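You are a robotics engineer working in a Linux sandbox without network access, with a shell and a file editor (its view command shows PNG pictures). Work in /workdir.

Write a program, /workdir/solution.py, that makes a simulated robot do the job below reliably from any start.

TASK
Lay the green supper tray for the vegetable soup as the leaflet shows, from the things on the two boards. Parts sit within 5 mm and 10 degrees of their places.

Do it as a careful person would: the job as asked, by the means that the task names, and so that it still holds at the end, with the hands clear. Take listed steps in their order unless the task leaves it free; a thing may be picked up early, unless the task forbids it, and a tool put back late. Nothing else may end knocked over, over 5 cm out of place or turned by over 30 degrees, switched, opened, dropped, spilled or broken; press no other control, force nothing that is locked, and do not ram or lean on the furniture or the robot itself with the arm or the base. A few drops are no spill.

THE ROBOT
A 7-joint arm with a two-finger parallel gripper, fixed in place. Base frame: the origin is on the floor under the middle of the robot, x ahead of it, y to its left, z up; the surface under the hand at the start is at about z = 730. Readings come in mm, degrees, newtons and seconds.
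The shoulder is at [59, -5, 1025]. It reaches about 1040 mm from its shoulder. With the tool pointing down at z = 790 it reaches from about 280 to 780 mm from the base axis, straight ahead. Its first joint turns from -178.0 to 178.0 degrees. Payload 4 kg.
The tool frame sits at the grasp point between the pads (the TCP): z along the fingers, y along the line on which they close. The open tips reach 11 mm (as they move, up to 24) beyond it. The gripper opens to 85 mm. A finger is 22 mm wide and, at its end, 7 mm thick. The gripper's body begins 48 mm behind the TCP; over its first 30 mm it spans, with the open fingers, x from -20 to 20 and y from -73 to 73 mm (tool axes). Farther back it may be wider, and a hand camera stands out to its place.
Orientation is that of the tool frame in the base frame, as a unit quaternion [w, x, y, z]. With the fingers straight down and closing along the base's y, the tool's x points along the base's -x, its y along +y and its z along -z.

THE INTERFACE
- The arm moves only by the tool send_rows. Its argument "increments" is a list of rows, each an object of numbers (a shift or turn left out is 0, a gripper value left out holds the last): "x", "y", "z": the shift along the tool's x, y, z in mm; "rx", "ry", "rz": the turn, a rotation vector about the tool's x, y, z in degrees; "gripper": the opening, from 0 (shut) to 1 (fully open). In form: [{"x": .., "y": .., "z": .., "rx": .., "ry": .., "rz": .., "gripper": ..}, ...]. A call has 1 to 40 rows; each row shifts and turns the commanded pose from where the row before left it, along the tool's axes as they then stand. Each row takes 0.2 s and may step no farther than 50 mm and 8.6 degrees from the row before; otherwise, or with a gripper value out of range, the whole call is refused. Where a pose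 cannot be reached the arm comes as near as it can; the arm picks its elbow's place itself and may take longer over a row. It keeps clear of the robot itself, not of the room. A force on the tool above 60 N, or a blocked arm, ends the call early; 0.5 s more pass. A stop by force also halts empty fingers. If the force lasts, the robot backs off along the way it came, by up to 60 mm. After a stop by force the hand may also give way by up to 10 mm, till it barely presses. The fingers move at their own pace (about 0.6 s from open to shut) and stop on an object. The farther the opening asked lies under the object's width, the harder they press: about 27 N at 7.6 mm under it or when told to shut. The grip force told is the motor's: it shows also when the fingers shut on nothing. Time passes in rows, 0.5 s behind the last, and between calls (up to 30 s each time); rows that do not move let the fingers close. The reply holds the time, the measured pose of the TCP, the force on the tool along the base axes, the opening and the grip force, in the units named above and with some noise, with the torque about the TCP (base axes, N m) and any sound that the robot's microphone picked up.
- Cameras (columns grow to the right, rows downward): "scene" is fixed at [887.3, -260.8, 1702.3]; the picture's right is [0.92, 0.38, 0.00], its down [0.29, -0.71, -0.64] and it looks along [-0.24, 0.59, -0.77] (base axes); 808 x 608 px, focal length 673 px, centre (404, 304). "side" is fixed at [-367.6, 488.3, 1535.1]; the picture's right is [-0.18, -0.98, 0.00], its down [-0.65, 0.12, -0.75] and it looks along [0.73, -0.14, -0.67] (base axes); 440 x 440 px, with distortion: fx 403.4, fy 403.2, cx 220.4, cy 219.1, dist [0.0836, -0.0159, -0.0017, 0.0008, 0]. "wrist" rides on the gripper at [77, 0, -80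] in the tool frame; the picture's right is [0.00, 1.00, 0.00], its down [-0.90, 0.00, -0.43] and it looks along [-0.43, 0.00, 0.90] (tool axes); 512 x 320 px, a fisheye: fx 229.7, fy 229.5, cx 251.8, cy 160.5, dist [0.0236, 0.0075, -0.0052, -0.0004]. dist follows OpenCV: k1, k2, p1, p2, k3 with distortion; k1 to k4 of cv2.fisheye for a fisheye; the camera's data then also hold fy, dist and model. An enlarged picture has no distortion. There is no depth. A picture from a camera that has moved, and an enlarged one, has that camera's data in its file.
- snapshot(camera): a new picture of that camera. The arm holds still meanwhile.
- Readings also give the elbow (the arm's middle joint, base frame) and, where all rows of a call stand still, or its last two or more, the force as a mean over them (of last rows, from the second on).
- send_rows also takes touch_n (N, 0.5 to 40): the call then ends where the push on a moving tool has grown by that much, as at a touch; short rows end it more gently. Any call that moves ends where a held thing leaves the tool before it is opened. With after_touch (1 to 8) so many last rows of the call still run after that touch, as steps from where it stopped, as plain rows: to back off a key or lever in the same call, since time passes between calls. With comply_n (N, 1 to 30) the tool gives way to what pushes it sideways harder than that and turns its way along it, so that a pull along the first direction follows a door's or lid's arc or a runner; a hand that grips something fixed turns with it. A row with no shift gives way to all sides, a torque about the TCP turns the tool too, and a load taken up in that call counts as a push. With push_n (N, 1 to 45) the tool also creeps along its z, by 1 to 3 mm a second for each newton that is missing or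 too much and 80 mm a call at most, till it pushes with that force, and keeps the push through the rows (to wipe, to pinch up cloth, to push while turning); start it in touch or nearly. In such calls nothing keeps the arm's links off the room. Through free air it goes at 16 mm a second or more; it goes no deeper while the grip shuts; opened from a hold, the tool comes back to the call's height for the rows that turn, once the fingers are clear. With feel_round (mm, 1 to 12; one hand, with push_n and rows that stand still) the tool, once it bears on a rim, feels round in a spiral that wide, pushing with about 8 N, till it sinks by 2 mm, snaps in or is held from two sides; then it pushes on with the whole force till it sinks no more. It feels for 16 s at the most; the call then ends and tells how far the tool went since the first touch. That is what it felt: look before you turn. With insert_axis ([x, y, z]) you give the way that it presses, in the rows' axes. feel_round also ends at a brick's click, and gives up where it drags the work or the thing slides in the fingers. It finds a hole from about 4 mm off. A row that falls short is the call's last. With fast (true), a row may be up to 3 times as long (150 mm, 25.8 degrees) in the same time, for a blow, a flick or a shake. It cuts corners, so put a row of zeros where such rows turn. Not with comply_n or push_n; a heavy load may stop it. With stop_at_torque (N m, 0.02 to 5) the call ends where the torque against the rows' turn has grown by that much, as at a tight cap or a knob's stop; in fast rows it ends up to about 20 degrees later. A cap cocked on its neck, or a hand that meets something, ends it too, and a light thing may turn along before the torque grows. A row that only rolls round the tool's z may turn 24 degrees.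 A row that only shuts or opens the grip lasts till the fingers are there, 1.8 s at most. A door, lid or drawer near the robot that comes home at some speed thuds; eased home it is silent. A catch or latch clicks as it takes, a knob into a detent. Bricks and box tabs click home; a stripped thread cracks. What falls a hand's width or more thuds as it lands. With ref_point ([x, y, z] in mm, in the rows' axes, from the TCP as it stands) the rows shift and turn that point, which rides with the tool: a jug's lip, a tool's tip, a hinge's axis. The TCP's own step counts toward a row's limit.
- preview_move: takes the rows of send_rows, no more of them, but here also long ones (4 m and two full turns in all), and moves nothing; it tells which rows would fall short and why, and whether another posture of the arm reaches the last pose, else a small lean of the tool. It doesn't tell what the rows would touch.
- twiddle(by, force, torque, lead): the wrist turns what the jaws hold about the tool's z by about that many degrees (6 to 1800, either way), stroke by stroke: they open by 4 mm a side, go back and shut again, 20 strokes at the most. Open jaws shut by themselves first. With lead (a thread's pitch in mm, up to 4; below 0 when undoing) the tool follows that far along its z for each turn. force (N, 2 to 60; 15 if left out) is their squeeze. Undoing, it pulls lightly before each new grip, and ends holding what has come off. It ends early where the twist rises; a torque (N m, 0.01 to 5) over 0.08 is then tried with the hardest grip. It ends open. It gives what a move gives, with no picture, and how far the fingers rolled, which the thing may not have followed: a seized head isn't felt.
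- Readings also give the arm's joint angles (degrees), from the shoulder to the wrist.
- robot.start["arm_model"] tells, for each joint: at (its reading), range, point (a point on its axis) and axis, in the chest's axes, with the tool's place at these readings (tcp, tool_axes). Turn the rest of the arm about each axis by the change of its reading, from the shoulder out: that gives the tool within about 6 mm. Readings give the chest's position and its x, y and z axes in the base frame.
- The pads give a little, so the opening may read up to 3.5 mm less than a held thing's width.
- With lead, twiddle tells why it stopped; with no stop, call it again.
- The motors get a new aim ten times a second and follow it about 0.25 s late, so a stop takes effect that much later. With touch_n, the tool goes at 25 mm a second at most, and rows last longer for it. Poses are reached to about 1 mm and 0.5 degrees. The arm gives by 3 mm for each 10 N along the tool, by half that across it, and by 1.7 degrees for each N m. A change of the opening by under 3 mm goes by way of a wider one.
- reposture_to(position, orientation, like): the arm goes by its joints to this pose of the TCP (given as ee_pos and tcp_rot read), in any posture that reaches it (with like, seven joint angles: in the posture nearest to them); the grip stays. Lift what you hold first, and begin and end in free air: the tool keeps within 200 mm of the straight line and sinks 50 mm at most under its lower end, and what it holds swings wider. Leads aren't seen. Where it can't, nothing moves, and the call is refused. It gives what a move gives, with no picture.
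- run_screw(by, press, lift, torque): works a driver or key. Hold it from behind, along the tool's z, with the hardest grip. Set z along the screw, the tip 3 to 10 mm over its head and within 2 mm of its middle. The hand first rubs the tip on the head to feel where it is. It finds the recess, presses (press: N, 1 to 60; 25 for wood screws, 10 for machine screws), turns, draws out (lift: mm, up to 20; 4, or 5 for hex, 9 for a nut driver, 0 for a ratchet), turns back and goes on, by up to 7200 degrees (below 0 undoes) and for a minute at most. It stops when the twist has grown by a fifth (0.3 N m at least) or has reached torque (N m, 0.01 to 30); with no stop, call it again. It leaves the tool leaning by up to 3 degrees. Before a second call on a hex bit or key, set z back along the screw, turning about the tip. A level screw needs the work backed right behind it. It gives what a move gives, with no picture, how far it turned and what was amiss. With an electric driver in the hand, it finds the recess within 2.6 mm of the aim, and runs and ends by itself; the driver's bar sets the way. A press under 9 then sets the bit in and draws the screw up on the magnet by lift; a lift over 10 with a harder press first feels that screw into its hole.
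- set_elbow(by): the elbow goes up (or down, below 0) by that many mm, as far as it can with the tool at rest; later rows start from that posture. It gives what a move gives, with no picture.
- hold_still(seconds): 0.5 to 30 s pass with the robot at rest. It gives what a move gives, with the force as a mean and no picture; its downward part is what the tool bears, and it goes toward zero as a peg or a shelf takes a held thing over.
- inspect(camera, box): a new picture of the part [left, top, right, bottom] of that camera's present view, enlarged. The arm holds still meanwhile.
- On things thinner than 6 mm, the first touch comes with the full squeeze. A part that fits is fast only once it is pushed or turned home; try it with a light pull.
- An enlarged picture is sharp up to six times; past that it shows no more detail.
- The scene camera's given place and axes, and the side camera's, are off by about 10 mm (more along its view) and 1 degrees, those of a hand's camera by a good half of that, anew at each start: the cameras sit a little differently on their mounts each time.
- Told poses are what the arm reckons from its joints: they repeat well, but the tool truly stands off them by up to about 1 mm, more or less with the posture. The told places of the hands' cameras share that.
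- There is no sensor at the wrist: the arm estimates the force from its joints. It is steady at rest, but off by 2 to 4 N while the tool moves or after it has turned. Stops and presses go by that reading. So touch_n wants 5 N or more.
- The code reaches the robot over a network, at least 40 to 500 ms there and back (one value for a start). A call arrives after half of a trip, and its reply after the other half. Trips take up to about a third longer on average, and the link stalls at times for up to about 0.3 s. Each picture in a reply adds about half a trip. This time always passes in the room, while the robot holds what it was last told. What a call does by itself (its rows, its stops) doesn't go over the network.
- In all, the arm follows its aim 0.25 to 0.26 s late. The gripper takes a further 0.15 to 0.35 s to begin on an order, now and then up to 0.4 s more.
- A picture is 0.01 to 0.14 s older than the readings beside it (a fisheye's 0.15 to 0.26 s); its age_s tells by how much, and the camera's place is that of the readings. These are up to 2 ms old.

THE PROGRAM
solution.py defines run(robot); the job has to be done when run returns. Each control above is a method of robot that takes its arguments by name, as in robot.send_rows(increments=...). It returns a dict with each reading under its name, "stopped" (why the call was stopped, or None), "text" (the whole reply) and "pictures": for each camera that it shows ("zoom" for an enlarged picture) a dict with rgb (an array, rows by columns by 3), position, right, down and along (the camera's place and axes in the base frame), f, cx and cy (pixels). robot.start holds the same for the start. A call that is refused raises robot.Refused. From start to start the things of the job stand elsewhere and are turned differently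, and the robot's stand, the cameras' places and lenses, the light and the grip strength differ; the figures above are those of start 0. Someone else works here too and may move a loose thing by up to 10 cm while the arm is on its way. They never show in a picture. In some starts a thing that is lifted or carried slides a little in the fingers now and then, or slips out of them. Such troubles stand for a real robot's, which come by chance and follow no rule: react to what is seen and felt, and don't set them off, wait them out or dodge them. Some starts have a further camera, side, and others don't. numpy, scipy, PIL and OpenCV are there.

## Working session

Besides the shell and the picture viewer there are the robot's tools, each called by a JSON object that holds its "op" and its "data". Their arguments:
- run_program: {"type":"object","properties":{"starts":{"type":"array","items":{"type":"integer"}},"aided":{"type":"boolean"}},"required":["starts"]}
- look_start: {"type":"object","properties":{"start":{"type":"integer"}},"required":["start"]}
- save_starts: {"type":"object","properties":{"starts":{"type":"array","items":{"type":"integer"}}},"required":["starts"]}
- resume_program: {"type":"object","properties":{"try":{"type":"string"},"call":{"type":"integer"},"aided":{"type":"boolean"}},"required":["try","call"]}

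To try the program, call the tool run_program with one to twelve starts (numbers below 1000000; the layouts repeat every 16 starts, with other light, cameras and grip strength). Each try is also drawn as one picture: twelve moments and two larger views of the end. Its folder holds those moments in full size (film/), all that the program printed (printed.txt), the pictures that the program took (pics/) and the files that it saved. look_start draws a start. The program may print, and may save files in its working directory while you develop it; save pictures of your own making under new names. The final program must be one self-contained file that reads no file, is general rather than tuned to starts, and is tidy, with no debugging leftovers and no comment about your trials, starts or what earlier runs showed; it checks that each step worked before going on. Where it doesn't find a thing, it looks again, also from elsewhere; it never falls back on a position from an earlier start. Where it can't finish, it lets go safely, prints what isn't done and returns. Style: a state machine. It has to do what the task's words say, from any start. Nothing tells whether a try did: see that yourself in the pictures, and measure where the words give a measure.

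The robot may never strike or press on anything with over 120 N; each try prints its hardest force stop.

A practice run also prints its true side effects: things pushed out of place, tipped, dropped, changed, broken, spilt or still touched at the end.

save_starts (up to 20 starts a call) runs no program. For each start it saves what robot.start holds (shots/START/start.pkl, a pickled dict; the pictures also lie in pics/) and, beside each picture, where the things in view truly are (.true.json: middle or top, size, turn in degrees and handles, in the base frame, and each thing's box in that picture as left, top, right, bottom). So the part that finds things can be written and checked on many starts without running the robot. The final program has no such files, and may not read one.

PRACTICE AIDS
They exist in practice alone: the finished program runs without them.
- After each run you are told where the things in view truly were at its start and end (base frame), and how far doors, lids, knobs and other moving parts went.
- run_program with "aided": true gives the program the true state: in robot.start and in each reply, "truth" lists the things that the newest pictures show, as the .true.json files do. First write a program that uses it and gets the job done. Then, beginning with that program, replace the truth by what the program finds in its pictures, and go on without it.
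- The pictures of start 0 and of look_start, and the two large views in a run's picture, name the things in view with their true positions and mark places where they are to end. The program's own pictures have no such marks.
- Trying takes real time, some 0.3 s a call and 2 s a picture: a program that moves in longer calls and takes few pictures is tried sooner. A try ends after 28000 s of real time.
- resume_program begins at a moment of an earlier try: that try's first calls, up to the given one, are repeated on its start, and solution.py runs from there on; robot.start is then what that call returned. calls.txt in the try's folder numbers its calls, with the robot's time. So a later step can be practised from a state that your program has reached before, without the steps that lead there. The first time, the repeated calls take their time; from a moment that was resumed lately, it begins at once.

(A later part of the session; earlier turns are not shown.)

```bash
cd /workdir && cat cal_test.py dev.py tr.py shapefit.py exp/arm0.py exp/mech.py build.sh; ls runs/008_start0 runs/008_start0/film | head -50; cat runs/008_start0/log.txt | cut -c1-220 | head -120
```

```text
from dev import *
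exec(open('src/a_base.py').read()); exec(open('src/c_view.py').read())
import time
def mk(D):
    cams={n:Camera(n) for n in('wrist','scene','side')}
    V=[]
    for v in D['views']:
        w=View(v,cams[v['cam']],v['tool'],v['gap']); w.tag=v['tag']; w.joints=v['joints']; V.append(w)
    return cams,V
def calib(views,cams,mid,z=730.,own=True,sig=(.4,.05)):
    cl=list(cams.values()); W=[v for v in views if v.camera.name=='wrist'] if own else []
    x=np.zeros(6*len(cl)+6*len(W)+1)
    prior=np.r_[np.tile([10,10,10,1,1,1],len(cl)),np.tile([sig[0]]*3+[sig[1]]*3,len(W)),10]
    def setp(x):
        for i,c in enumerate(cl): c.correction=frame(x[6*i:6*i+3],x[6*i+3:6*i+6])
        for i,v in enumerate(W): k=6*(len(cl)+i); v.own=frame(x[k:k+3],x[k+3:k+6])
    for search in (40,6,4):
        tr=cloth_matches(views,mid,z+x[-1],search); pid=np.unique(tr[:,0],return_inverse=True)[1]; cnt=np.bincount(pid)
        idx=[np.where(tr[:,1]==k)[0] for k in range(len(views))]
        def res(x):
            setp(x); P=np.zeros((len(tr),2))
            for v,i in zip(views,idx): P[i]=v.on_level(tr[i,2:],z+x[-1])[:,:2]
            m=np.c_[np.bincount(pid,P[:,0]),np.bincount(pid,P[:,1])]/cnt[:,None]
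            return (P-m[pid]).ravel()
        for it in range(6):
            r=res(x); J=np.array([(res(x+1e-3*e)-r)/1e-3 for e in np.eye(len(x))]).T
            s=max(1.5*np.median(abs(r)),.1); w=1/(1+(r/(2*s))**2)/max(s,.3)**2
            H=J.T@(J*w[:,None])+np.diag(1/prior**2); x=x-np.linalg.solve(H,J.T@(w*r)+x/prior**2)
        r=res(x)
    sd=np.sqrt(np.diag(np.linalg.inv(H)))
    print('n',len(tr),'med',np.round(np.median(abs(r)),3),'z',round(z+x[-1],2),'+-',round(sd[-1],2)); 
    for i,c in enumerate(cl): print('  ',c.name,np.round(x[6*i:6*i+6],2),np.round(sd[6*i:6*i+6],2))
    if W: o=x[6*len(cl):-1].reshape(-1,6); print('   own rms',np.round(o.std(0),2))
    return z+x[-1]
if __name__=='__main__':
  for d in ('006_start1','006_start4'):
    D=load(d); mid=np.array(D['start']['truth'][0]['centre'])
    for own in (False,True):
        cams,V=mk(D); t=time.time(); calib([v for v in V if v.tag=='survey'],cams,mid,own=own); print(time.time()-t)
    cams,V=mk(D); S=[v for v in V if v.tag=='survey' or (v.camera.name=='wrist')]; z=calib(S,cams,mid)
    pickle.dump(dict(z=z,cams={k:c.correction for k,c in cams.items()},own=[v.own for v in V]),open(f'runs/{d}/cal.pkl','wb'))
import pickle,cv2,numpy as np,sys,glob
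from mont import mont
def load(d):
    D=pickle.load(open(f'/workdir/runs/{d}/views.pkl','rb'))
    for v in D['views']: v['rgb']=cv2.imdecode(v['jpg'],1)
    return D
def sq(im,n=384):
    h,w=im.shape[:2]; k=n/max(h,w); return cv2.resize(im,None,fx=k,fy=k,interpolation=cv2.INTER_AREA)
def save(name,ims,cols,n=None):
    cv2.imwrite('/workdir/viz/'+name+'.png',mont([(sq(i,n) if n else i)[:,:,::-1] for i in ims],cols))
import json,glob,pickle,numpy as np
def truth(s):
    out={}
    for f in sorted(glob.glob(f'/workdir/shots/{s}/pics/*.true.json')):
        for t in json.load(open(f))['things']:
            k=t['name']
            if 'size' not in t: continue
            if k in('toast half','beech board'):
                ex=[kk for kk in out if kk.startswith(k) and out[kk]['centre']==t['centre']]
                if ex: continue
                k+=str(sum(kk.startswith(k) for kk in out))
            out.setdefault(k,t)
    return out
def start(s): return pickle.load(open(f'/workdir/shots/{s}/start.pkl','rb'))
if __name__=='__main__':
  sizes={}
  for s in range(16):
    T=truth(s); d=start(s)
    tr=T['green supper tray']; a=np.radians(T['toast half0']['yaw']); R=np.array([[np.cos(a),np.sin(a)],[-np.sin(a),np.cos(a)]])
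    print(s,'tray',tr['centre'],tr['yaw'],'toastyaw',T['toast half0']['yaw'],'robot in tray fr',np.round(R@-np.array(tr['centre'][:2])),'side' in d['pictures'])
    for k,t in T.items(): sizes.setdefault(k,set()).add(tuple(t['size']))
    print('    ','|'.join(f"{k.replace('yellow ','').replace(' oil cruet','').replace('toast half','t').replace('beech ','').replace('cruet ','').replace('toast ','')[:6]} {np.round(R@(np.array(t['centre'][:2])-tr['centre'][:2])).astype(int).tolist()} z{t['centre'][2]-t['size'][2]/2-730:.0f} {(t['yaw']-T['toast half0']['yaw']+180)%360-180:.0f}"+(f" T{t['tilt']}" if t['tilt'] else '') for k,t in T.items() if k not in('green supper tray','toast half0','toast half2') and 'soup' not in k))
  print(sizes)
from cal_test import *
exec(open('src/b_shape.py').read()); exec(open('src/d_fit0.py').read())
import tr as TR
def dataset(d,s):
    D=load(d); cams,V=mk(D); C=pickle.load(open(f'runs/{d}/cal.pkl','rb'))
    for k in cams: cams[k].correction=C['cams'][k]
    for v,o in zip(V,C['own']): v.own=o
    return V,TR.truth(s),C['z']
def arm_bodies(v):
    return [(boxes_solid(hand_boxes(v.gap)[:-3] if v.camera.name=='wrist' else hand_boxes(v.gap)),v.tool)]
def draw(v,solid,pose,bodies=None,col=(0,255,255),n=500):
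    im=v.rgb.copy(); P=contour(solid,pose,v,arm_bodies(v) if bodies is None else bodies,n)[0]
    for p in v.project(apply(pose,P)): cv2.circle(im,(int(round(p[0]*4)),int(round(p[1]*4))),4,col,-1,cv2.LINE_AA,2)
    return im
def shapefit(make,p0,psig,inst,sigs=(2,1.2,.8,.5,.35,.3,.3),posesig=(3,3,.3,.3,.3,3)):
    """inst: list of [pose,views]"""
    p0=np.array(p0,float); n=len(p0); x=np.r_[p0,np.zeros(6*len(inst))]; x0=x.copy(); prior=np.r_[np.broadcast_to(psig,n),np.tile(posesig,len(inst))]
    P=lambda x,i: inst[i][0]@frame(x[n+6*i:n+6*i+3],x[n+6*i+3:n+6*i+6])
    for sg in sigs:
        S=make(x[:n]); obs=[]
        for i,(_,views) in enumerate(inst):
            for v in views:
                pts,nr,w,e,sh=contour(S,P(x,i),v,arm_bodies(v),500)
                if len(pts)<10: continue
                px=v.project(apply(P(x,i),pts)); k=v.scale_at(P(x,i)[:3,3]); L=int(3*sg*k)+3; off=np.arange(-L,L+1.)
                g=edge_strength(v,px,nr,off); pk=(g[:,1:-1]>g[:,:-2])&(g[:,1:-1]>=g[:,2:]); pos=off[1:-1]+peak_shift(g[:,:-2],g[:,1:-1],g[:,2:])
                sc=pk*g[:,1:-1]**2/(g[:,1:-1]**2+.04**2)*np.exp(-.5*np.minimum((pos/max(sg*k,1))**2,50)); j=sc.argmax(1); r=np.arange(len(j))
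                obs.append((i,v,e,sh,nr,px+pos[r,j][:,None]*nr,w*sc[r,j],k))
        def res(x):
            Vx=make(x[:n]).vertices
            return np.concatenate([((v.project(apply(P(x,i),Vx[e[:,0]]*(1-sh)+Vx[e[:,1]]*sh))-t)*nr).sum(1)/k for i,v,e,sh,nr,t,w,k in obs])
        w=np.concatenate([o[6] for o in obs])/.5**2/5
        for it in range(2):
            r=res(x); J=np.array([(res(x+1e-2*e)-r)/1e-2 for e in np.eye(len(x))]).T
            H=J.T@(J*w[:,None])+np.diag(1/prior**2); x=x-np.linalg.solve(H,J.T@(w*r)+(x-x0)/prior**2)
    print('params',np.round(x[:n],1).tolist(),'\n  sd',np.round(np.sqrt(np.diag(np.linalg.inv(H)))[:n],1).tolist(),'\n  poses',np.round(x[n:].reshape(-1,6),1).tolist(),'support',round(w.mean()*1.25,2))
    return x[:n],[P(x,i) for i in range(len(inst))]
DS=[dataset('006_start1',1),dataset('006_start4',4)]
def instances(name,tags=None,zoff=0,yawoff=0):
    out=[]
    for V,T,z in DS:
        t=T[name]; foot=9 if t['centre'][2]-t['size'][2]/2>735 or 'spoon' in name else 0
        out.append([flat(*t['centre'][:2],z+foot+zoff,t['yaw']+yawoff),[v for v in V if v.tag in (tags or [name])]])
    return out
def show(name,make,p,poses,inst,pick=None,n=400,cols=4):
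    ims=[draw(v,make(p),P) for P,(_,vs) in zip(poses,inst) for v in vs]
    return [ims[i] for i in pick] if pick else ims
import pickle,time
SH=np.array([59.4,-5.3,1024.7])
def posture(T):
    z=T[:3,2]; W=T[:3,3]-309.5*z; d=W-SH; L=np.linalg.norm(d); u=d/L
    a=(420.8**2-314.4**2+L*L)/(2*L); h=np.sqrt(max(420.8**2-a*a,0)); E=SH+a*u+h*unit(UP-u[2]*u)
    f=unit(W-E); j6=np.degrees(np.arccos(f@z)); j7=np.degrees(np.arctan2(f@T[:3,1],f@T[:3,0]))
    return L,j6,j7
def ok(T):
    L,j6,j7=posture(T); return 330<L<720 and 20<j6<110 and abs(j7)<150
class Arm0:
    def __init__(s,robot):
        s.robot=robot; s.take(robot.start); s.views=[]
        w=robot.start['pictures']['wrist']; s.fish=w
        s.mount=frame((77,0,-80))@np.array([[0,-.9026,-.4305,0],[1,0,0,0],[0,-.4305,.9026,0],[0,0,0,1.]])
    def take(s,r):
        q=r['tcp_rot']; T=np.eye(4); T[:3,:3]=Rotation.from_quat([q[1],q[2],q[3],q[0]]).as_matrix(); T[:3,3]=r['ee_pos']; s.T=T; s.r=r; return r
    def path(s,G):
        y0,l0=yaw_and_lean(s.T); y1,l1=yaw_and_lean(G); p0=s.T[:3,3]; p1=G[:3,3]
        j0=s.r['joint angles'][6]; j0=j0+wrap(posture(s.T)[2]-j0); want=posture(G)[2]-j0+wrap(bearing(p1-SH)-bearing(p0-SH))
        dy=want+wrap(y1-y0-want)
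        n=int(np.ceil(max(np.linalg.norm(p1-p0)/40,np.hypot(dy,np.linalg.norm(l1-l0))/7,1)))
        return [tool_pose(p0+(p1-p0)*t,y0+dy*t,l0+(l1-l0)*t) for t in np.arange(1,n+1)/n]
    def go(s,G,g=None,quiet=False,**kw):
        P=s.path(G); rows=[]; A=s.T
        for B in P:
            D=inverse(A)@B; A=B; rows.append(dict(zip(('x','y','z','rx','ry','rz'),map(float,np.r_[D[:3,3],rotation_of(D)]))))
            if g is not None: rows[-1]['gripper']=g/85
        for i in range(0,len(rows),40): r=s.take(s.robot.send_rows(increments=rows[i:i+40],**kw))
        if not quiet: print('go',len(rows),'t',r['time'],'err',np.round(s.T[:3,3]-G[:3,3],1),np.round(rotation_of(inverse(G)@s.T),2),r['joint angles'],np.round(posture(s.T)),r['contact_force'],r['finger_gap'],r['grasp_force'],(r['stopped'] or '')[:50])
        return r
    def fishproj(s,P,T=None):
        q=apply(inverse((s.T if T is None else T)@s.mount),P); rr=np.hypot(q[:,0],q[:,1]); th=np.arctan2(rr,q[:,2]); th=th*(1+.0236*th**2)
        return q[:,:2]/np.maximum(rr,1e-9)[:,None]*th[:,None]*s.fish['f']+[s.fish['cx'],s.fish['cy']]
    def zoom(s,cam,c,rad,tag=''):
        if cam=='wrist':
            C=s.T@s.mount; W,H=512,320
        else:
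            p=s.robot.start['pictures'][cam]; C=np.eye(4); C[:3]=np.array([p['right'],p['down'],p['along'],p['position']]).T; H,W=p['rgb'].shape[:2]
        P=c+rad*np.array([C[:3,0],-C[:3,0],C[:3,1],-C[:3,1]])
        if cam=='wrist': uv=s.fishproj(P)
        else:
            q=apply(inverse(C),P); uv=q[:,:2]/q[:,2:]*p['f']+[p['cx'],p['cy']]
        lo=np.clip(uv.min(0),0,[W-20,H-20]); hi=np.clip(uv.max(0),lo+20,[W,H])
        r=s.robot.inspect(camera=cam,box=[int(v) for v in (*lo,*hi)])
        z=dict(r['pictures']['zoom']); z.update(cam=cam,tool=s.T.copy(),tag=tag,gap=s.r['finger_gap'],joints=s.r['joint angles'],truth=r.get('truth')); s.views.append(z); return z
    def viewpose(s,target,dist,az,off,psi=None,zmin=900):
        best=None
        for o in (off,off+8,off+16,off-8,off+25):
          for daz in (0,30,-30,60,-60,120,-120,180):
            eye=target+dist*(heading(az+daz)*np.sin(np.radians(o))+UP*np.cos(np.radians(o)))
            for yaw in range(-150,151,30):
              for ly in (-15,0,15,30,45):
                for lx in (0,-20,20):
                    T=tool_pose((0,0,0),bearing(target)+yaw,(lx,ly)); T[:3,3]=eye-(T@s.mount)[:3,3]
                    if T[2,3]<zmin or not ok(T): continue
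                    uv=s.fishproj(target[None],T)[0]
                    cost=np.linalg.norm(uv-[252,115])/3+abs(o-off)*2+abs(daz)*np.sin(np.radians(max(o,5)))+(abs(yaw-psi)/3 if psi is not None else abs(yaw)/30)
                    if best is None or cost<best[0]: best=(cost,T)
            if best and best[0]<25: return best[1]
        return best[1]
    def save(s,name='views.pkl'):
        for v in s.views: v['jpg']=cv2.imencode('.png',v.pop('rgb'))[1]
        pickle.dump(dict(views=s.views,start=s.robot.start),open(name,'wb'))
def things(r):
    T={}
    for t in r['truth']:
        k=t['name']
        if k=='toast half': k+=str(sum(kk.startswith(k) for kk in T))
        T[k]=t
    return T
import pickle
LOG=open('log.txt','w')
def log(*a): print(*a,file=LOG,flush=True)
class A2(Arm):
    def follow(s,poses,gap=None,**o):
        st=Arm.follow(s,poses,gap,**o); r=s.reading
        log('  f',len(poses),r['time'],'err',np.round(s.tool[:3,3]-poses[-1][:3,3],1),np.round(rotation_of(inverse(poses[-1])@s.tool),1),'F',r['contact_force'],'gap',r['finger_gap'],r['grasp_force'],'j7',r['joint angles'][6],o or '',(st or '')[:60],' / '.join(l for l in r['text'].split('\n') if ':' not in l[:32] and 'joints allow' not in l or l.startswith('sound') or l.startswith('heard')))
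        return st
def run(robot):
    a=A2(robot); z0=Arm0(robot); T=things(robot.start); tr=T['green supper tray']; F=flat(*tr['centre'][:2],730,tr['yaw'])
    def pics(tag,c,rad):
        z0.take(a.reading); z0.zoom('wrist',c,rad,tag); z0.zoom('scene',c,rad,tag); z0.zoom('side',c,rad,tag)
    def travel(G):
        h=lambda P: raised(P,max(0,960-P[2,3]))
        a.move(h(a.aim)); a.move(h(G)); a.raise_elbow(); a.move(G)
    def tpose(k):
        t=T[k]; foot=9 if t['centre'][2]-t['size'][2]/2>735 or 'spoon' in k else 0
        return flat(*t['centre'][:2],730+foot,t['yaw'])
    def grasp(tip,yaw,lean,gap): return tool_pose(tip,yaw,lean)@frame((0,0,-tip_reach(gap)))
    def job(k,P,Q,G,opening,rel,ins=False,back=40,under=0):
        log(k,'strain',round(a.strain(P@G),2),round(a.strain(Q@G),2))
        a.set_gap(opening); pre=P@G@frame((0,0,-back)); travel(pre); a.settle(P@G@frame((0,0,-8))); a.move(P@G,step=5,touch_n=8); a.set_gap(under)
        c=np.array([0,0,T[k]['size'][2]/2]); rad=max(T[k]['size'])*.62
        pics(k+' shut',apply(P,c),rad)
        a.move(raised(P@G,40),step=15); travel(raised(Q@G,45)); pics(k+' held',apply(raised(Q,45),c),rad)
        a.settle(raised(Q@G,ins or 8)); st=a.move(raised(Q@G,-3),step=4,touch_n=6); log('   short',round(a.tool[2,3]-(Q@G)[2,3],1))
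        if ins and a.tool[2,3]-(Q@G)[2,3]>6:
            a.follow([a.aim]*3,push_n=8,feel_round=4); log(a.reading['text']); log('   short',round(a.tool[2,3]-(Q@G)[2,3],1))
        pics(k+' down',apply(Q,c),rad); a.set_gap(rel); a.move(a.aim@frame((0,0,-back)),step=15); a.move(raised(a.aim,100)); pics(k+' end',apply(Q,c),rad)
        t=[t for t in z0.views[-2]['truth'] if t['name']==T[k]['name']]
        for t in t: log('   RESULT',k,np.round(apply(inverse(F),t['centre']),1),t['yaw']-tr['yaw'],t['tilt'])
    B=F@flat(0,67,3.4)
    job('cruet block',tpose('cruet block'),B,grasp((0,0,12),0,(0,0),54),70,61)
    def rnd(k,yaw=0): P=tpose(k); return flat(*P[:3,3],tr['yaw']+yaw)
    job('salt pot',rnd('salt pot'),B@flat(-24,0,8),grasp((0,0,27),0,(0,0),31),47,39,22)
    job('pepper pot',rnd('pepper pot'),B@flat(24,0,8),grasp((0,0,27),0,(0,0),31),47,39,22)
    job('olive oil cruet',rnd('olive oil cruet',90),B@flat(-73,0,8,90),grasp((0,0,52),0,(0,0),36),50,44,22,70)
    job('almond oil cruet',rnd('almond oil cruet'),B@flat(73,0,8),grasp((0,0,52),0,(0,0),36),50,44,22,70)
    S=F@flat(-83,-31,3.4)
    Gs=grasp((0,-52.5,12.2),0,(50,0),2)
    if Gs[1,2]<0: Gs=grasp((0,-52.5,12.2),0,(-50,0),2)
    job('yellow saucer',rnd('yellow saucer',60),S@flat(0,0,0,60),Gs,12,10,back=25)
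    Gb=grasp((0,-47.5,36),0,(10,0),3)
    if Gb[1,2]<0: Gb=grasp((0,-47.5,36),0,(-10,0),3)
    job('yellow bowl',rnd('yellow bowl',60),S@flat(0,0,4,60),Gb,20,12,back=35)
    R=F@flat(98,-31,3.4)
    job('toast rack',tpose('toast rack'),R,grasp((0,0,8),90,(0,0),51),70,60)
    for k,y in (('toast half1',0),('toast half0',-25.5),('toast half2',25.5)):
        job(k,tpose(k),R@flat(0,y,4.8),grasp((0,0,49),0,(0,0),11),21,15,30,back=25)
    job('yellow spoon',tpose('yellow spoon'),F@flat(13.3,-38,3.4,-90),grasp((15,0,1.5),180,(0,0),14),32,22)
    z0.save()
#!/bin/bash
cd /workdir; cat "$@" > solution.py; python3 -m py_compile solution.py && wc -l solution.py
runs/008_start0:
calls.txt
film
film.png
log.txt
pics
printed.txt
solution.py
views.pkl

runs/008_start0/film:
00_0s.png
01_27s.png
02_53s.png
03_77s.png
04_101s.png
05_130s.png
06_166s.png
07_209s.png
08_261s.png
09_325s.png
10_414s.png
11_498s.png
cruet block strain 0.48 0
  f 2 1.3 err [ 0.1 -0.2  0.1] [ 0.  -0.1  0.1] F [-0.1, -0.1, -0.4] gap 70.3 0.1 j7 141.4   
  f 1 2.5 err [ 0.1 -0.2 -0. ] [ 0.  -0.1  0.1] F [-0.2, -0.3, -0.8] gap 70.3 0.0 j7 141.4   
  f 33 10.0 err [-0.1 -0.8  0.8] [ 0.  -0.   0.2] F [-1.5, -1.3, -3.2] gap 70.3 0.0 j7 -62.7   
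  f 4 11.8 err [ 1.8 -0.1 14.1] [-0.4  0.5 -0.1] F [-1.5, -1.3, 12.4] gap 72.5 5.0 j7 -60.7   
  f 2 13.5 err [-10.8   0.8 -21.2] [-3.6 -0.1 -0.3] F [0.4, 0.5, -2.4] gap 72.5 0.2 j7 -61.3  stopped in row 2: the force on the tool passed its limit at  
  f 4 15.1 err [-0.9 -0.6 -0.6] [-0.4  0.  -0.2] F [0.2, 0.0, -1.4] gap 72.5 0.0 j7 -60.0 {'touch_n': 8}  
  f 2 17.4 err [-0.4 -0.4 -0.3] [-0.2  0.1 -0.2] F [-0.4, 0.1, 1.3] gap 54.0 26.7 j7 -60.0   
  f 3 21.0 err [-1.  -0.5 -2.3] [-0.4  0.  -0.2] F [-0.9, -1.3, -1.4] gap 54.0 26.8 j7 -60.2   
  f 4 22.8 err [-0.  -1.6 -0.6] [-0.2  0.1 -0. ] F [0.4, -2.2, -4.0] gap 54.0 26.9 j7 -62.5   
  f 8 25.5 err [0.3 0.2 0.7] [-0.  -0.4  0.2] F [-0.4, -1.7, -1.1] gap 54.0 26.9 j7 -84.6   
  f 4 27.4 err [0.6 0.6 0.6] [ 0.1 -0.   0.1] F [-0.4, -0.2, -0.5] gap 54.0 26.8 j7 -83.4   
  f 1 31.1 err [1.  0.8 1.4] [ 0.1 -0.   0.1] F [-0.4, -0.7, -2.6] gap 54.0 26.5 j7 -83.1   
  f 1 32.2 err [-0.4 -0.3 -0. ] [-0.  -0.1  0.1] F [-0.8, -0.6, -2.1] gap 54.0 27.2 j7 -83.1   
  f 3 33.7 err [0.3 0.6 3.1] [ 0.  -0.   0.2] F [1.0, -0.4, 4.2] gap 54.0 26.9 j7 -83.2 {'touch_n': 6}  
   short 0.1
  f 2 37.3 err [-0.2  0.2 -1. ] [-0.1  0.   0.1] F [-0.9, -1.2, -0.5] gap 61.0 0.0 j7 -83.2   
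  f 3 39.6 err [-0.8  0.2 -1. ] [ 0.  -0.   0.1] F [0.7, 0.4, 0.7] gap 61.4 0.1 j7 -83.4   
  f 3 41.1 err [ 0.5 -0.6 -0.2] [ 0.2  0.1 -0. ] F [1.3, 1.0, -1.8] gap 61.4 0.1 j7 -84.1   
   RESULT cruet block [ 3.8 67.8 17. ] 0.0 0
salt pot strain 2.27 0
  f 2 44.5 err [ 0.3 -0.2 -0.8] [-0.  -0.   0.1] F [0.3, -0.6, -0.6] gap 47.7 0.0 j7 -84.1   
  f 2 46.0 err [-0.2 -0.1 -0.6] [-0.  -0.   0.1] F [-0.6, -0.5, -0.7] gap 47.7 0.1 j7 -84.7   
  f 6 48.5 err [-120.9   33.5   -1.7] [0.1 0.1 0.2] F [-1.5, -0.7, -0.4] gap 47.7 0.0 j7 -80.0   out of reach, approached as far as the arm can: row 3 (row 3: joint 4 at its end (1 is at the shoulder); short by 7.0 mm an
  f 5 50.9 err [-107.1   28.1  118.8] [0.5 0.  0.1] F [-0.9, -0.2, 0.2] gap 47.7 0.2 j7 -78.9   out of reach, approached as far as the arm can: row 1 (row 1: joint 4 at its end (1 is at the shoulder); short by 13.0 mm an
  f 5 52.7 err [-93.8  23.6 130.4] [0.7 0.3 0.1] F [0.8, -0.3, -0.7] gap 47.7 0.1 j7 -77.9   out of reach, approached as far as the arm can: row 1 (row 1: joint 4 at its end (1 is at the shoulder); short by 13.0 mm and 0
  f 5 54.7 err [-83.2  19.8 111.8] [1.1 0.4 0.1] F [0.1, 0.3, -0.9] gap 47.7 0.0 j7 -76.9   out of reach, approached as far as the arm can: row 1 (row 1: joint 4 at its end (1 is at the shoulder); short by 11.0 mm and 0.
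  f 4 56.4 err [-77.5  16.8 102.2] [ 1.2  0.3 -0. ] F [0.8, -0.3, -0.2] gap 47.7 0.0 j7 -76.7   out of reach, approached as far as the arm can: row 1 (row 1: joint 4 at its end (1 is at the shoulder); short by 24.0 mm an
  f 4 58.4 err [-71.9  14.8  93.5] [ 1.5  0.4 -0. ] F [-0.2, -0.4, -0.2] gap 47.7 0.1 j7 -76.3   out of reach, approached as far as the arm can: row 1 (row 1: joint 4 at its end (1 is at the shoulder); short by 22.0 mm a
  f 26 60.5 err [-65.4  11.7  89.2] [ 1.6  0.6 -0.1] F [-0.6, 0.7, -0.5] gap 47.7 0.0 j7 -75.6 {'touch_n': 8}  out of reach, approached as far as the arm can: row 4 (row 4: joint 4 at its end (1 is at the shoulder); shor
  f 2 62.8 err [-0.2  0.4 -0.1] [ 0.1 -0.4 -0.1] F [-0.3, 2.2, 0.1] gap 0.0 21.0 j7 -75.4   
  f 6 66.2 err [-61.6  10.2  44.8] [ 1.9  0.2 -0.2] F [-1.1, 0.0, 0.1] gap 0.0 21.9 j7 -75.1   out of reach, approached as far as the arm can: row 1 (row 1: joint 4 at its end (1 is at the shoulder); short by 8.0 mm and 
  f 3 68.3 err [ -2.1  -1.  -74. ] [0.3 0.2 0.1] F [-1.0, 1.0, -0.6] gap 0.0 21.6 j7 -75.3   out of reach, approached as far as the arm can: row 1 (row 1: joint 4 at its end (1 is at the shoulder); short by 11.0 mm and 0
  f 6 70.8 err [-0.5 -0.8  1. ] [ 0.1 -0.   0.1] F [1.2, 1.1, 0.6] gap 0.0 21.4 j7 -78.3   
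  f 4 72.5 err [ 0.1 -0.5 -0.6] [-0.1 -0.3  0.1] F [0.9, 1.3, 1.9] gap 0.0 21.0 j7 -74.4   
  f 1 75.5 err [ 1.1 -0.4  0.6] [ 0.1 -0.  -0. ] F [-0.4, 0.8, -0.7] gap 0.0 22.0 j7 -74.0   
  f 1 76.7 err [-1.   0.  -0.6] [ 0.   0.1 -0. ] F [-0.8, 1.2, -0.4] gap 0.0 21.2 j7 -74.1   
  f 1 77.9 err [ 0.4  0.5 -0.4] [ 0.   0.1 -0. ] F [0.3, 0.9, -0.5] gap 0.0 21.4 j7 -74.1   
  f 7 80.2 err [ 0.2  0.  -0.6] [ 0.1 -0.  -0. ] F [0.2, -0.9, 0.1] gap 0.0 21.5 j7 -73.6 {'touch_n': 6}  
   short -3.6
  f 2 83.9 err [ 0.2  0.  -0.2] [ 0.1 -0.  -0. ] F [0.0, -1.5, -0.3] gap 38.9 0.0 j7 -73.6   
  f 3 85.5 err [ 0.4 -0.2 -0.1] [-0.   0.1 -0. ] F [-0.2, -0.7, 0.1] gap 38.9 0.0 j7 -74.6   
  f 3 87.0 err [-0.4  0.1 -0.1] [ 0.1  0.2 -0. ] F [-1.3, -1.1, -0.5] gap 38.9 0.1 j7 -76.9   
   RESULT salt pot [211.3 175.2  30. ] -73.0 0
pepper pot strain 0 0
  f 2 90.6 err [-0.3 -0.  -0.4] [ 0.  -0.1 -0. ] F [0.4, 0.2, 0.5] gap 46.6 0.1 j7 -77.0   
  f 1 91.8 err [ 0.6  0.2 -0.7] [-0.   0.1  0.1] F [-0.5, -1.2, -0.9] gap 46.6 0.1 j7 -78.2   
  f 11 94.9 err [ 0.1  1.2 -0.4] [ 0.1 -0.1 -0.1] F [-1.2, 0.7, -1.0] gap 46.6 0.2 j7 -31.7   
  f 4 96.6 err [0.5 0.  0.5] [ 0.  -0.   0.1] F [-1.2, -0.8, 0.7] gap 46.6 0.1 j7 -26.4   
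  f 1 97.7 err [0.1 0.1 1. ] [ 0.1 -0.   0.1] F [-1.7, -1.9, 3.3] gap 46.6 0.9 j7 -25.2   
  f 2 99.0 err [ 0.1 -0.2  2.7] [ 0.1  0.1 -0.1] F [-0.7, -0.1, 4.9] gap 48.1 0.0 j7 -24.9 {'touch_n': 8}  
  f 2 101.4 err [ 0.6 -1.1  1.6] [-0.   0.3 -0.1] F [0.0, -0.8, 3.6] gap 29.6 26.9 j7 -25.1   
  f 3 104.8 err [ 0.2  0.1 -0.9] [-0.2  0.2 -0.2] F [2.6, -1.3, -3.1] gap 29.6 27.1 j7 -26.8   
  f 4 106.5 err [-0.1  0.4  0.1] [-0.1  0.1 -0. ] F [0.0, 0.8, -2.0] gap 29.6 26.7 j7 -31.7   
  f 10 110.3 err [ 0.8 -0.1 -0.2] [-0.  -0.4 -0. ] F [-0.1, -0.6, -1.5] gap 29.6 26.6 j7 -74.0   
  f 4 112.0 err [0.8 0.4 0.1] [ 0.1 -0.3 -0.1] F [0.3, -0.8, -0.9] gap 29.6 26.4 j7 -70.0   
  f 1 115.8 err [0.4 0.4 0.3] [-0.1  0.3 -0.1] F [-0.1, 0.3, 0.4] gap 29.6 26.6 j7 -70.0   
  f 7 117.5 err [ 0.6  0.2 23.8] [-0.2  0.2 -0.1] F [0.3, -1.1, -2.0] gap 29.6 26.3 j7 -69.9 {'touch_n': 6} stopped in row 3: the force on the tool changed by as much a 
   short 20.8
  f 3 123.7 err [ -0.9  -3.3 -20. ] [ 0.3 -0.1  0. ] F [0.5, -1.3, -1.7] gap 29.6 27.2 j7 -69.0 {'push_n': 8, 'feel_round': 4} stopped in row 3: it sank and bears again, or is held from t the tool went since the first to
time: 123.7
ee_pos: [523.9, 431.5, 792.9]
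tcp_rot: [-0.001, 0.93, -0.366, 0.001]
contact_force: [0.5, -1.3, -1.7]
mean force: [0.03, -1.96, 2.76]
moment: [0.01, 0.12, 0.14]
finger_gap: 29.6
grasp_force: 27.2
joint angles: [56.2, 59.8, 31.5, 61.4, -29.6, 65.7, -69.0]
elbow: [268.0, 300.1, 1233.0]
joints allow a turn about the tool's z of: [120.0, -280.0]
the tool went since the first touch: [-0.9, -3.2, -19.7]
chest position: [0.1, -0.0, 1024.6]
chest axes: [[1.0, 0.0, 0.0], [0.0, 1.0, 0.0], [0.0, 0.0, 1.0]]
stops so far: 1, the hardest at 60 N
stopped in row 3: it sank and bears again, or is held from two sides; the commanded pose is now the measured one
   short 0.8
  f 2 127.2 err [0. 0. 0.] [ 0. -0. -0.] F [-0.2, -1.5, -1.5] gap 39.6 0.0 j7 -69.0   
  f 3 128.8 err [ 0.1 -0.1 -0.2] [0.1 0.1 0. ] F [-0.1, -0.3, -2.9] gap 39.6 0.1 j7 -70.0   
  f 3 130.5 err [-0.2  0.3 -0.1] [ 0.1  0.  -0. ] F [0.8, 0.2, -1.2] gap 39.6 0.1 j7 -73.1   
   RESULT pepper pot [24.9 64.2 40. ] 113.0 0
olive oil cruet strain 0 0
  f 2 134.2 err [-0.3  0.3 -0.4] [-0.1 -0.  -0. ] F [0.5, 0.1, -1.5] gap 50.3 0.1 j7 -73.1   
  f 1 136.1 err [ 0.   0.  -0.8] [-0. -0. -0.] F [0.6, -0.5, -1.5] gap 50.3 0.0 j7 -74.0   
  f 13 140.3 err [-0.1  0.7 -0.6] [-0.2 -0.2  0.1] F [1.7, -0.6, -3.1] gap 50.3 0.0 j7 37.3   
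  f 2 142.4 err [-0.2  0.6 -0.5] [-0.2 -0.2  0.1] F [1.7, -1.7, -3.6] gap 50.3 0.0 j7 38.8   
  f 2 143.7 err [ 0.3  0.1 -0.9] [-0.2 -0.2  0.1] F [0.5, -0.4, -2.0] gap 50.3 0.0 j7 39.4   
  f 2 145.0 err [ 0.6 -0.2  0.3] [ 0.3  0.1 -0. ] F [-0.1, 0.0, -0.4] gap 50.3 0.1 j7 39.8 {'touch_n': 8}  
  f 2 147.1 err [ 0.5 -0.2  0.2] [0.2 0.1 0.1] F [-0.3, -0.7, -1.1] gap 0.0 21.2 j7 39.8   
  f 3 150.6 err [-0.1 -0.3 -0.5] [0.3 0.1 0.1] F [0.0, 1.9, -1.4] gap 0.0 20.8 j7 39.1   
  f 3 152.2 err [-0.3  0.2 -0.1] [0.2 0.1 0.1] F [0.3, 2.0, -2.2] gap 0.0 20.6 j7 37.4   
  f 11 155.3 err [ 0.3 -0.2 -1.5] [-0.2 -0.1  0.2] F [0.4, 1.0, -1.9] gap 0.0 21.1 j7 0.7   
  f 3 156.8 err [ 0.1  0.2 -0.4] [-0.  -0.   0.1] F [-0.3, -0.2, -0.6] gap 0.0 21.1 j7 1.9   
  f 1 159.9 err [ 0.2  0.2 -0.4] [-0.  -0.   0.1] F [-0.6, 0.7, -1.0] gap 0.0 21.0 j7 2.1   
  f 7 162.3 err [ 0.4 -0.7 -0.9] [-0.  -0.   0.1] F [1.6, 0.5, 2.5] gap 0.0 20.4 j7 2.3 {'touch_n': 6}  
   short -3.9
  f 2 166.1 err [-0.  -0.6 -0.7] [-0.  -0.   0.1] F [0.5, 1.6, 0.6] gap 44.8 0.0 j7 2.3   
  f 5 168.0 err [-0.  -0.6 -0.6] [-0. -0.  0.] F [0.4, 0.4, 0.3] gap 44.8 0.1 j7 1.3   
  f 3 169.5 err [-0.1  0.5 -0. ] [-0.   0.1  0. ] F [-1.7, 1.2, 1.5] gap 44.8 0.0 j7 0.4   
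   RESULT olive oil cruet [ 339.4 -108.8   27. ] 32.0 90
almond oil cruet strain 0 0
  f 2 173.1 err [-0.2  0.6 -0.3] [ 0. -0.  0.] F [-1.0, -0.3, 2.3] gap 50.7 0.1 j7 0.4   
  f 1 174.2 err [-0.1  0.4 -0.2] [ 0. -0.  0.] F [-1.2, 0.2, 2.2] gap 50.7 0.0 j7 0.4   
  f 13 177.8 err [0.7 0.4 0.1] [ 0.1  0.1 -0.2] F [-1.5, 1.7, 1.9] gap 50.7 0.1 j7 -46.9   
  f 2 179.1 err [ 1.4 -0.4 -0.4] [ 0.   0.1 -0.1] F [-0.5, 1.0, 2.4] gap 50.7 0.1 j7 -44.5   
  f 2 180.4 err [-0.1  0.3 -0.7] [-0.1  0.  -0.2] F [-0.8, 0.5, 1.2] gap 50.7 0.0 j7 -41.4   
  f 2 181.8 err [ 0.8 -0.2 -0.1] [-0.1  0.  -0.2] F [-0.2, 1.6, -1.3] gap 50.7 0.1 j7 -41.1 {'touch_n': 8}  
  f 2 184.0 err [ 0.4 -0.3 -0.1] [-0.1  0.  -0.1] F [0.3, 0.9, -0.9] gap 35.5 26.7 j7 -41.1   
  f 3 187.3 err [ 0.8 -0.1 -0.1] [-0.1  0.  -0.2] F [0.3, 0.1, -3.1] gap 35.5 26.6 j7 -43.0   
  f 3 189.5 err [ 0.1  0.2 -1.1] [-0.1  0.  -0.1] F [-0.1, -0.5, -1.4] gap 35.5 27.0 j7 -46.7   
  f 6 191.6 err [ 0.2 -0.1  0. ] [-0.2  0.2 -0.1] F [0.5, 0.3, -1.7] gap 35.5 26.8 j7 -70.3   
  f 3 193.1 err [0.2 1.3 0.8] [ 0.   0.1 -0.2] F [0.7, 0.9, -2.6] gap 35.5 27.1 j7 -66.9   
  f 1 196.3 err [-0.4  0.1  0.1] [-0.1  0.   0.1] F [0.5, 0.9, -3.3] gap 35.5 27.1 j7 -66.5   
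  f 7 197.8 err [ 0.3  0.2 21.6] [-0.   0.   0.3] F [0.4, -0.7, 0.2] gap 35.5 25.9 j7 -66.7 {'touch_n': 6} stopped in row 3: the force on the tool changed by as much a 
   short 18.6
  f 3 205.2 err [ -3.5  -2.3 -19.9] [-0.1  0.1 -0.1] F [1.3, -0.5, 1.2] gap 35.5 27.0 j7 -66.1 {'push_n': 8, 'feel_round': 4} stopped in row 3: it sank and bears again, or is held from t the tool went since the first tou
time: 205.2
ee_pos: [556.9, 399.1, 815.3]
tcp_rot: [0.001, 0.93, -0.368, 0.001]
contact_force: [1.3, -0.5, 1.2]
```

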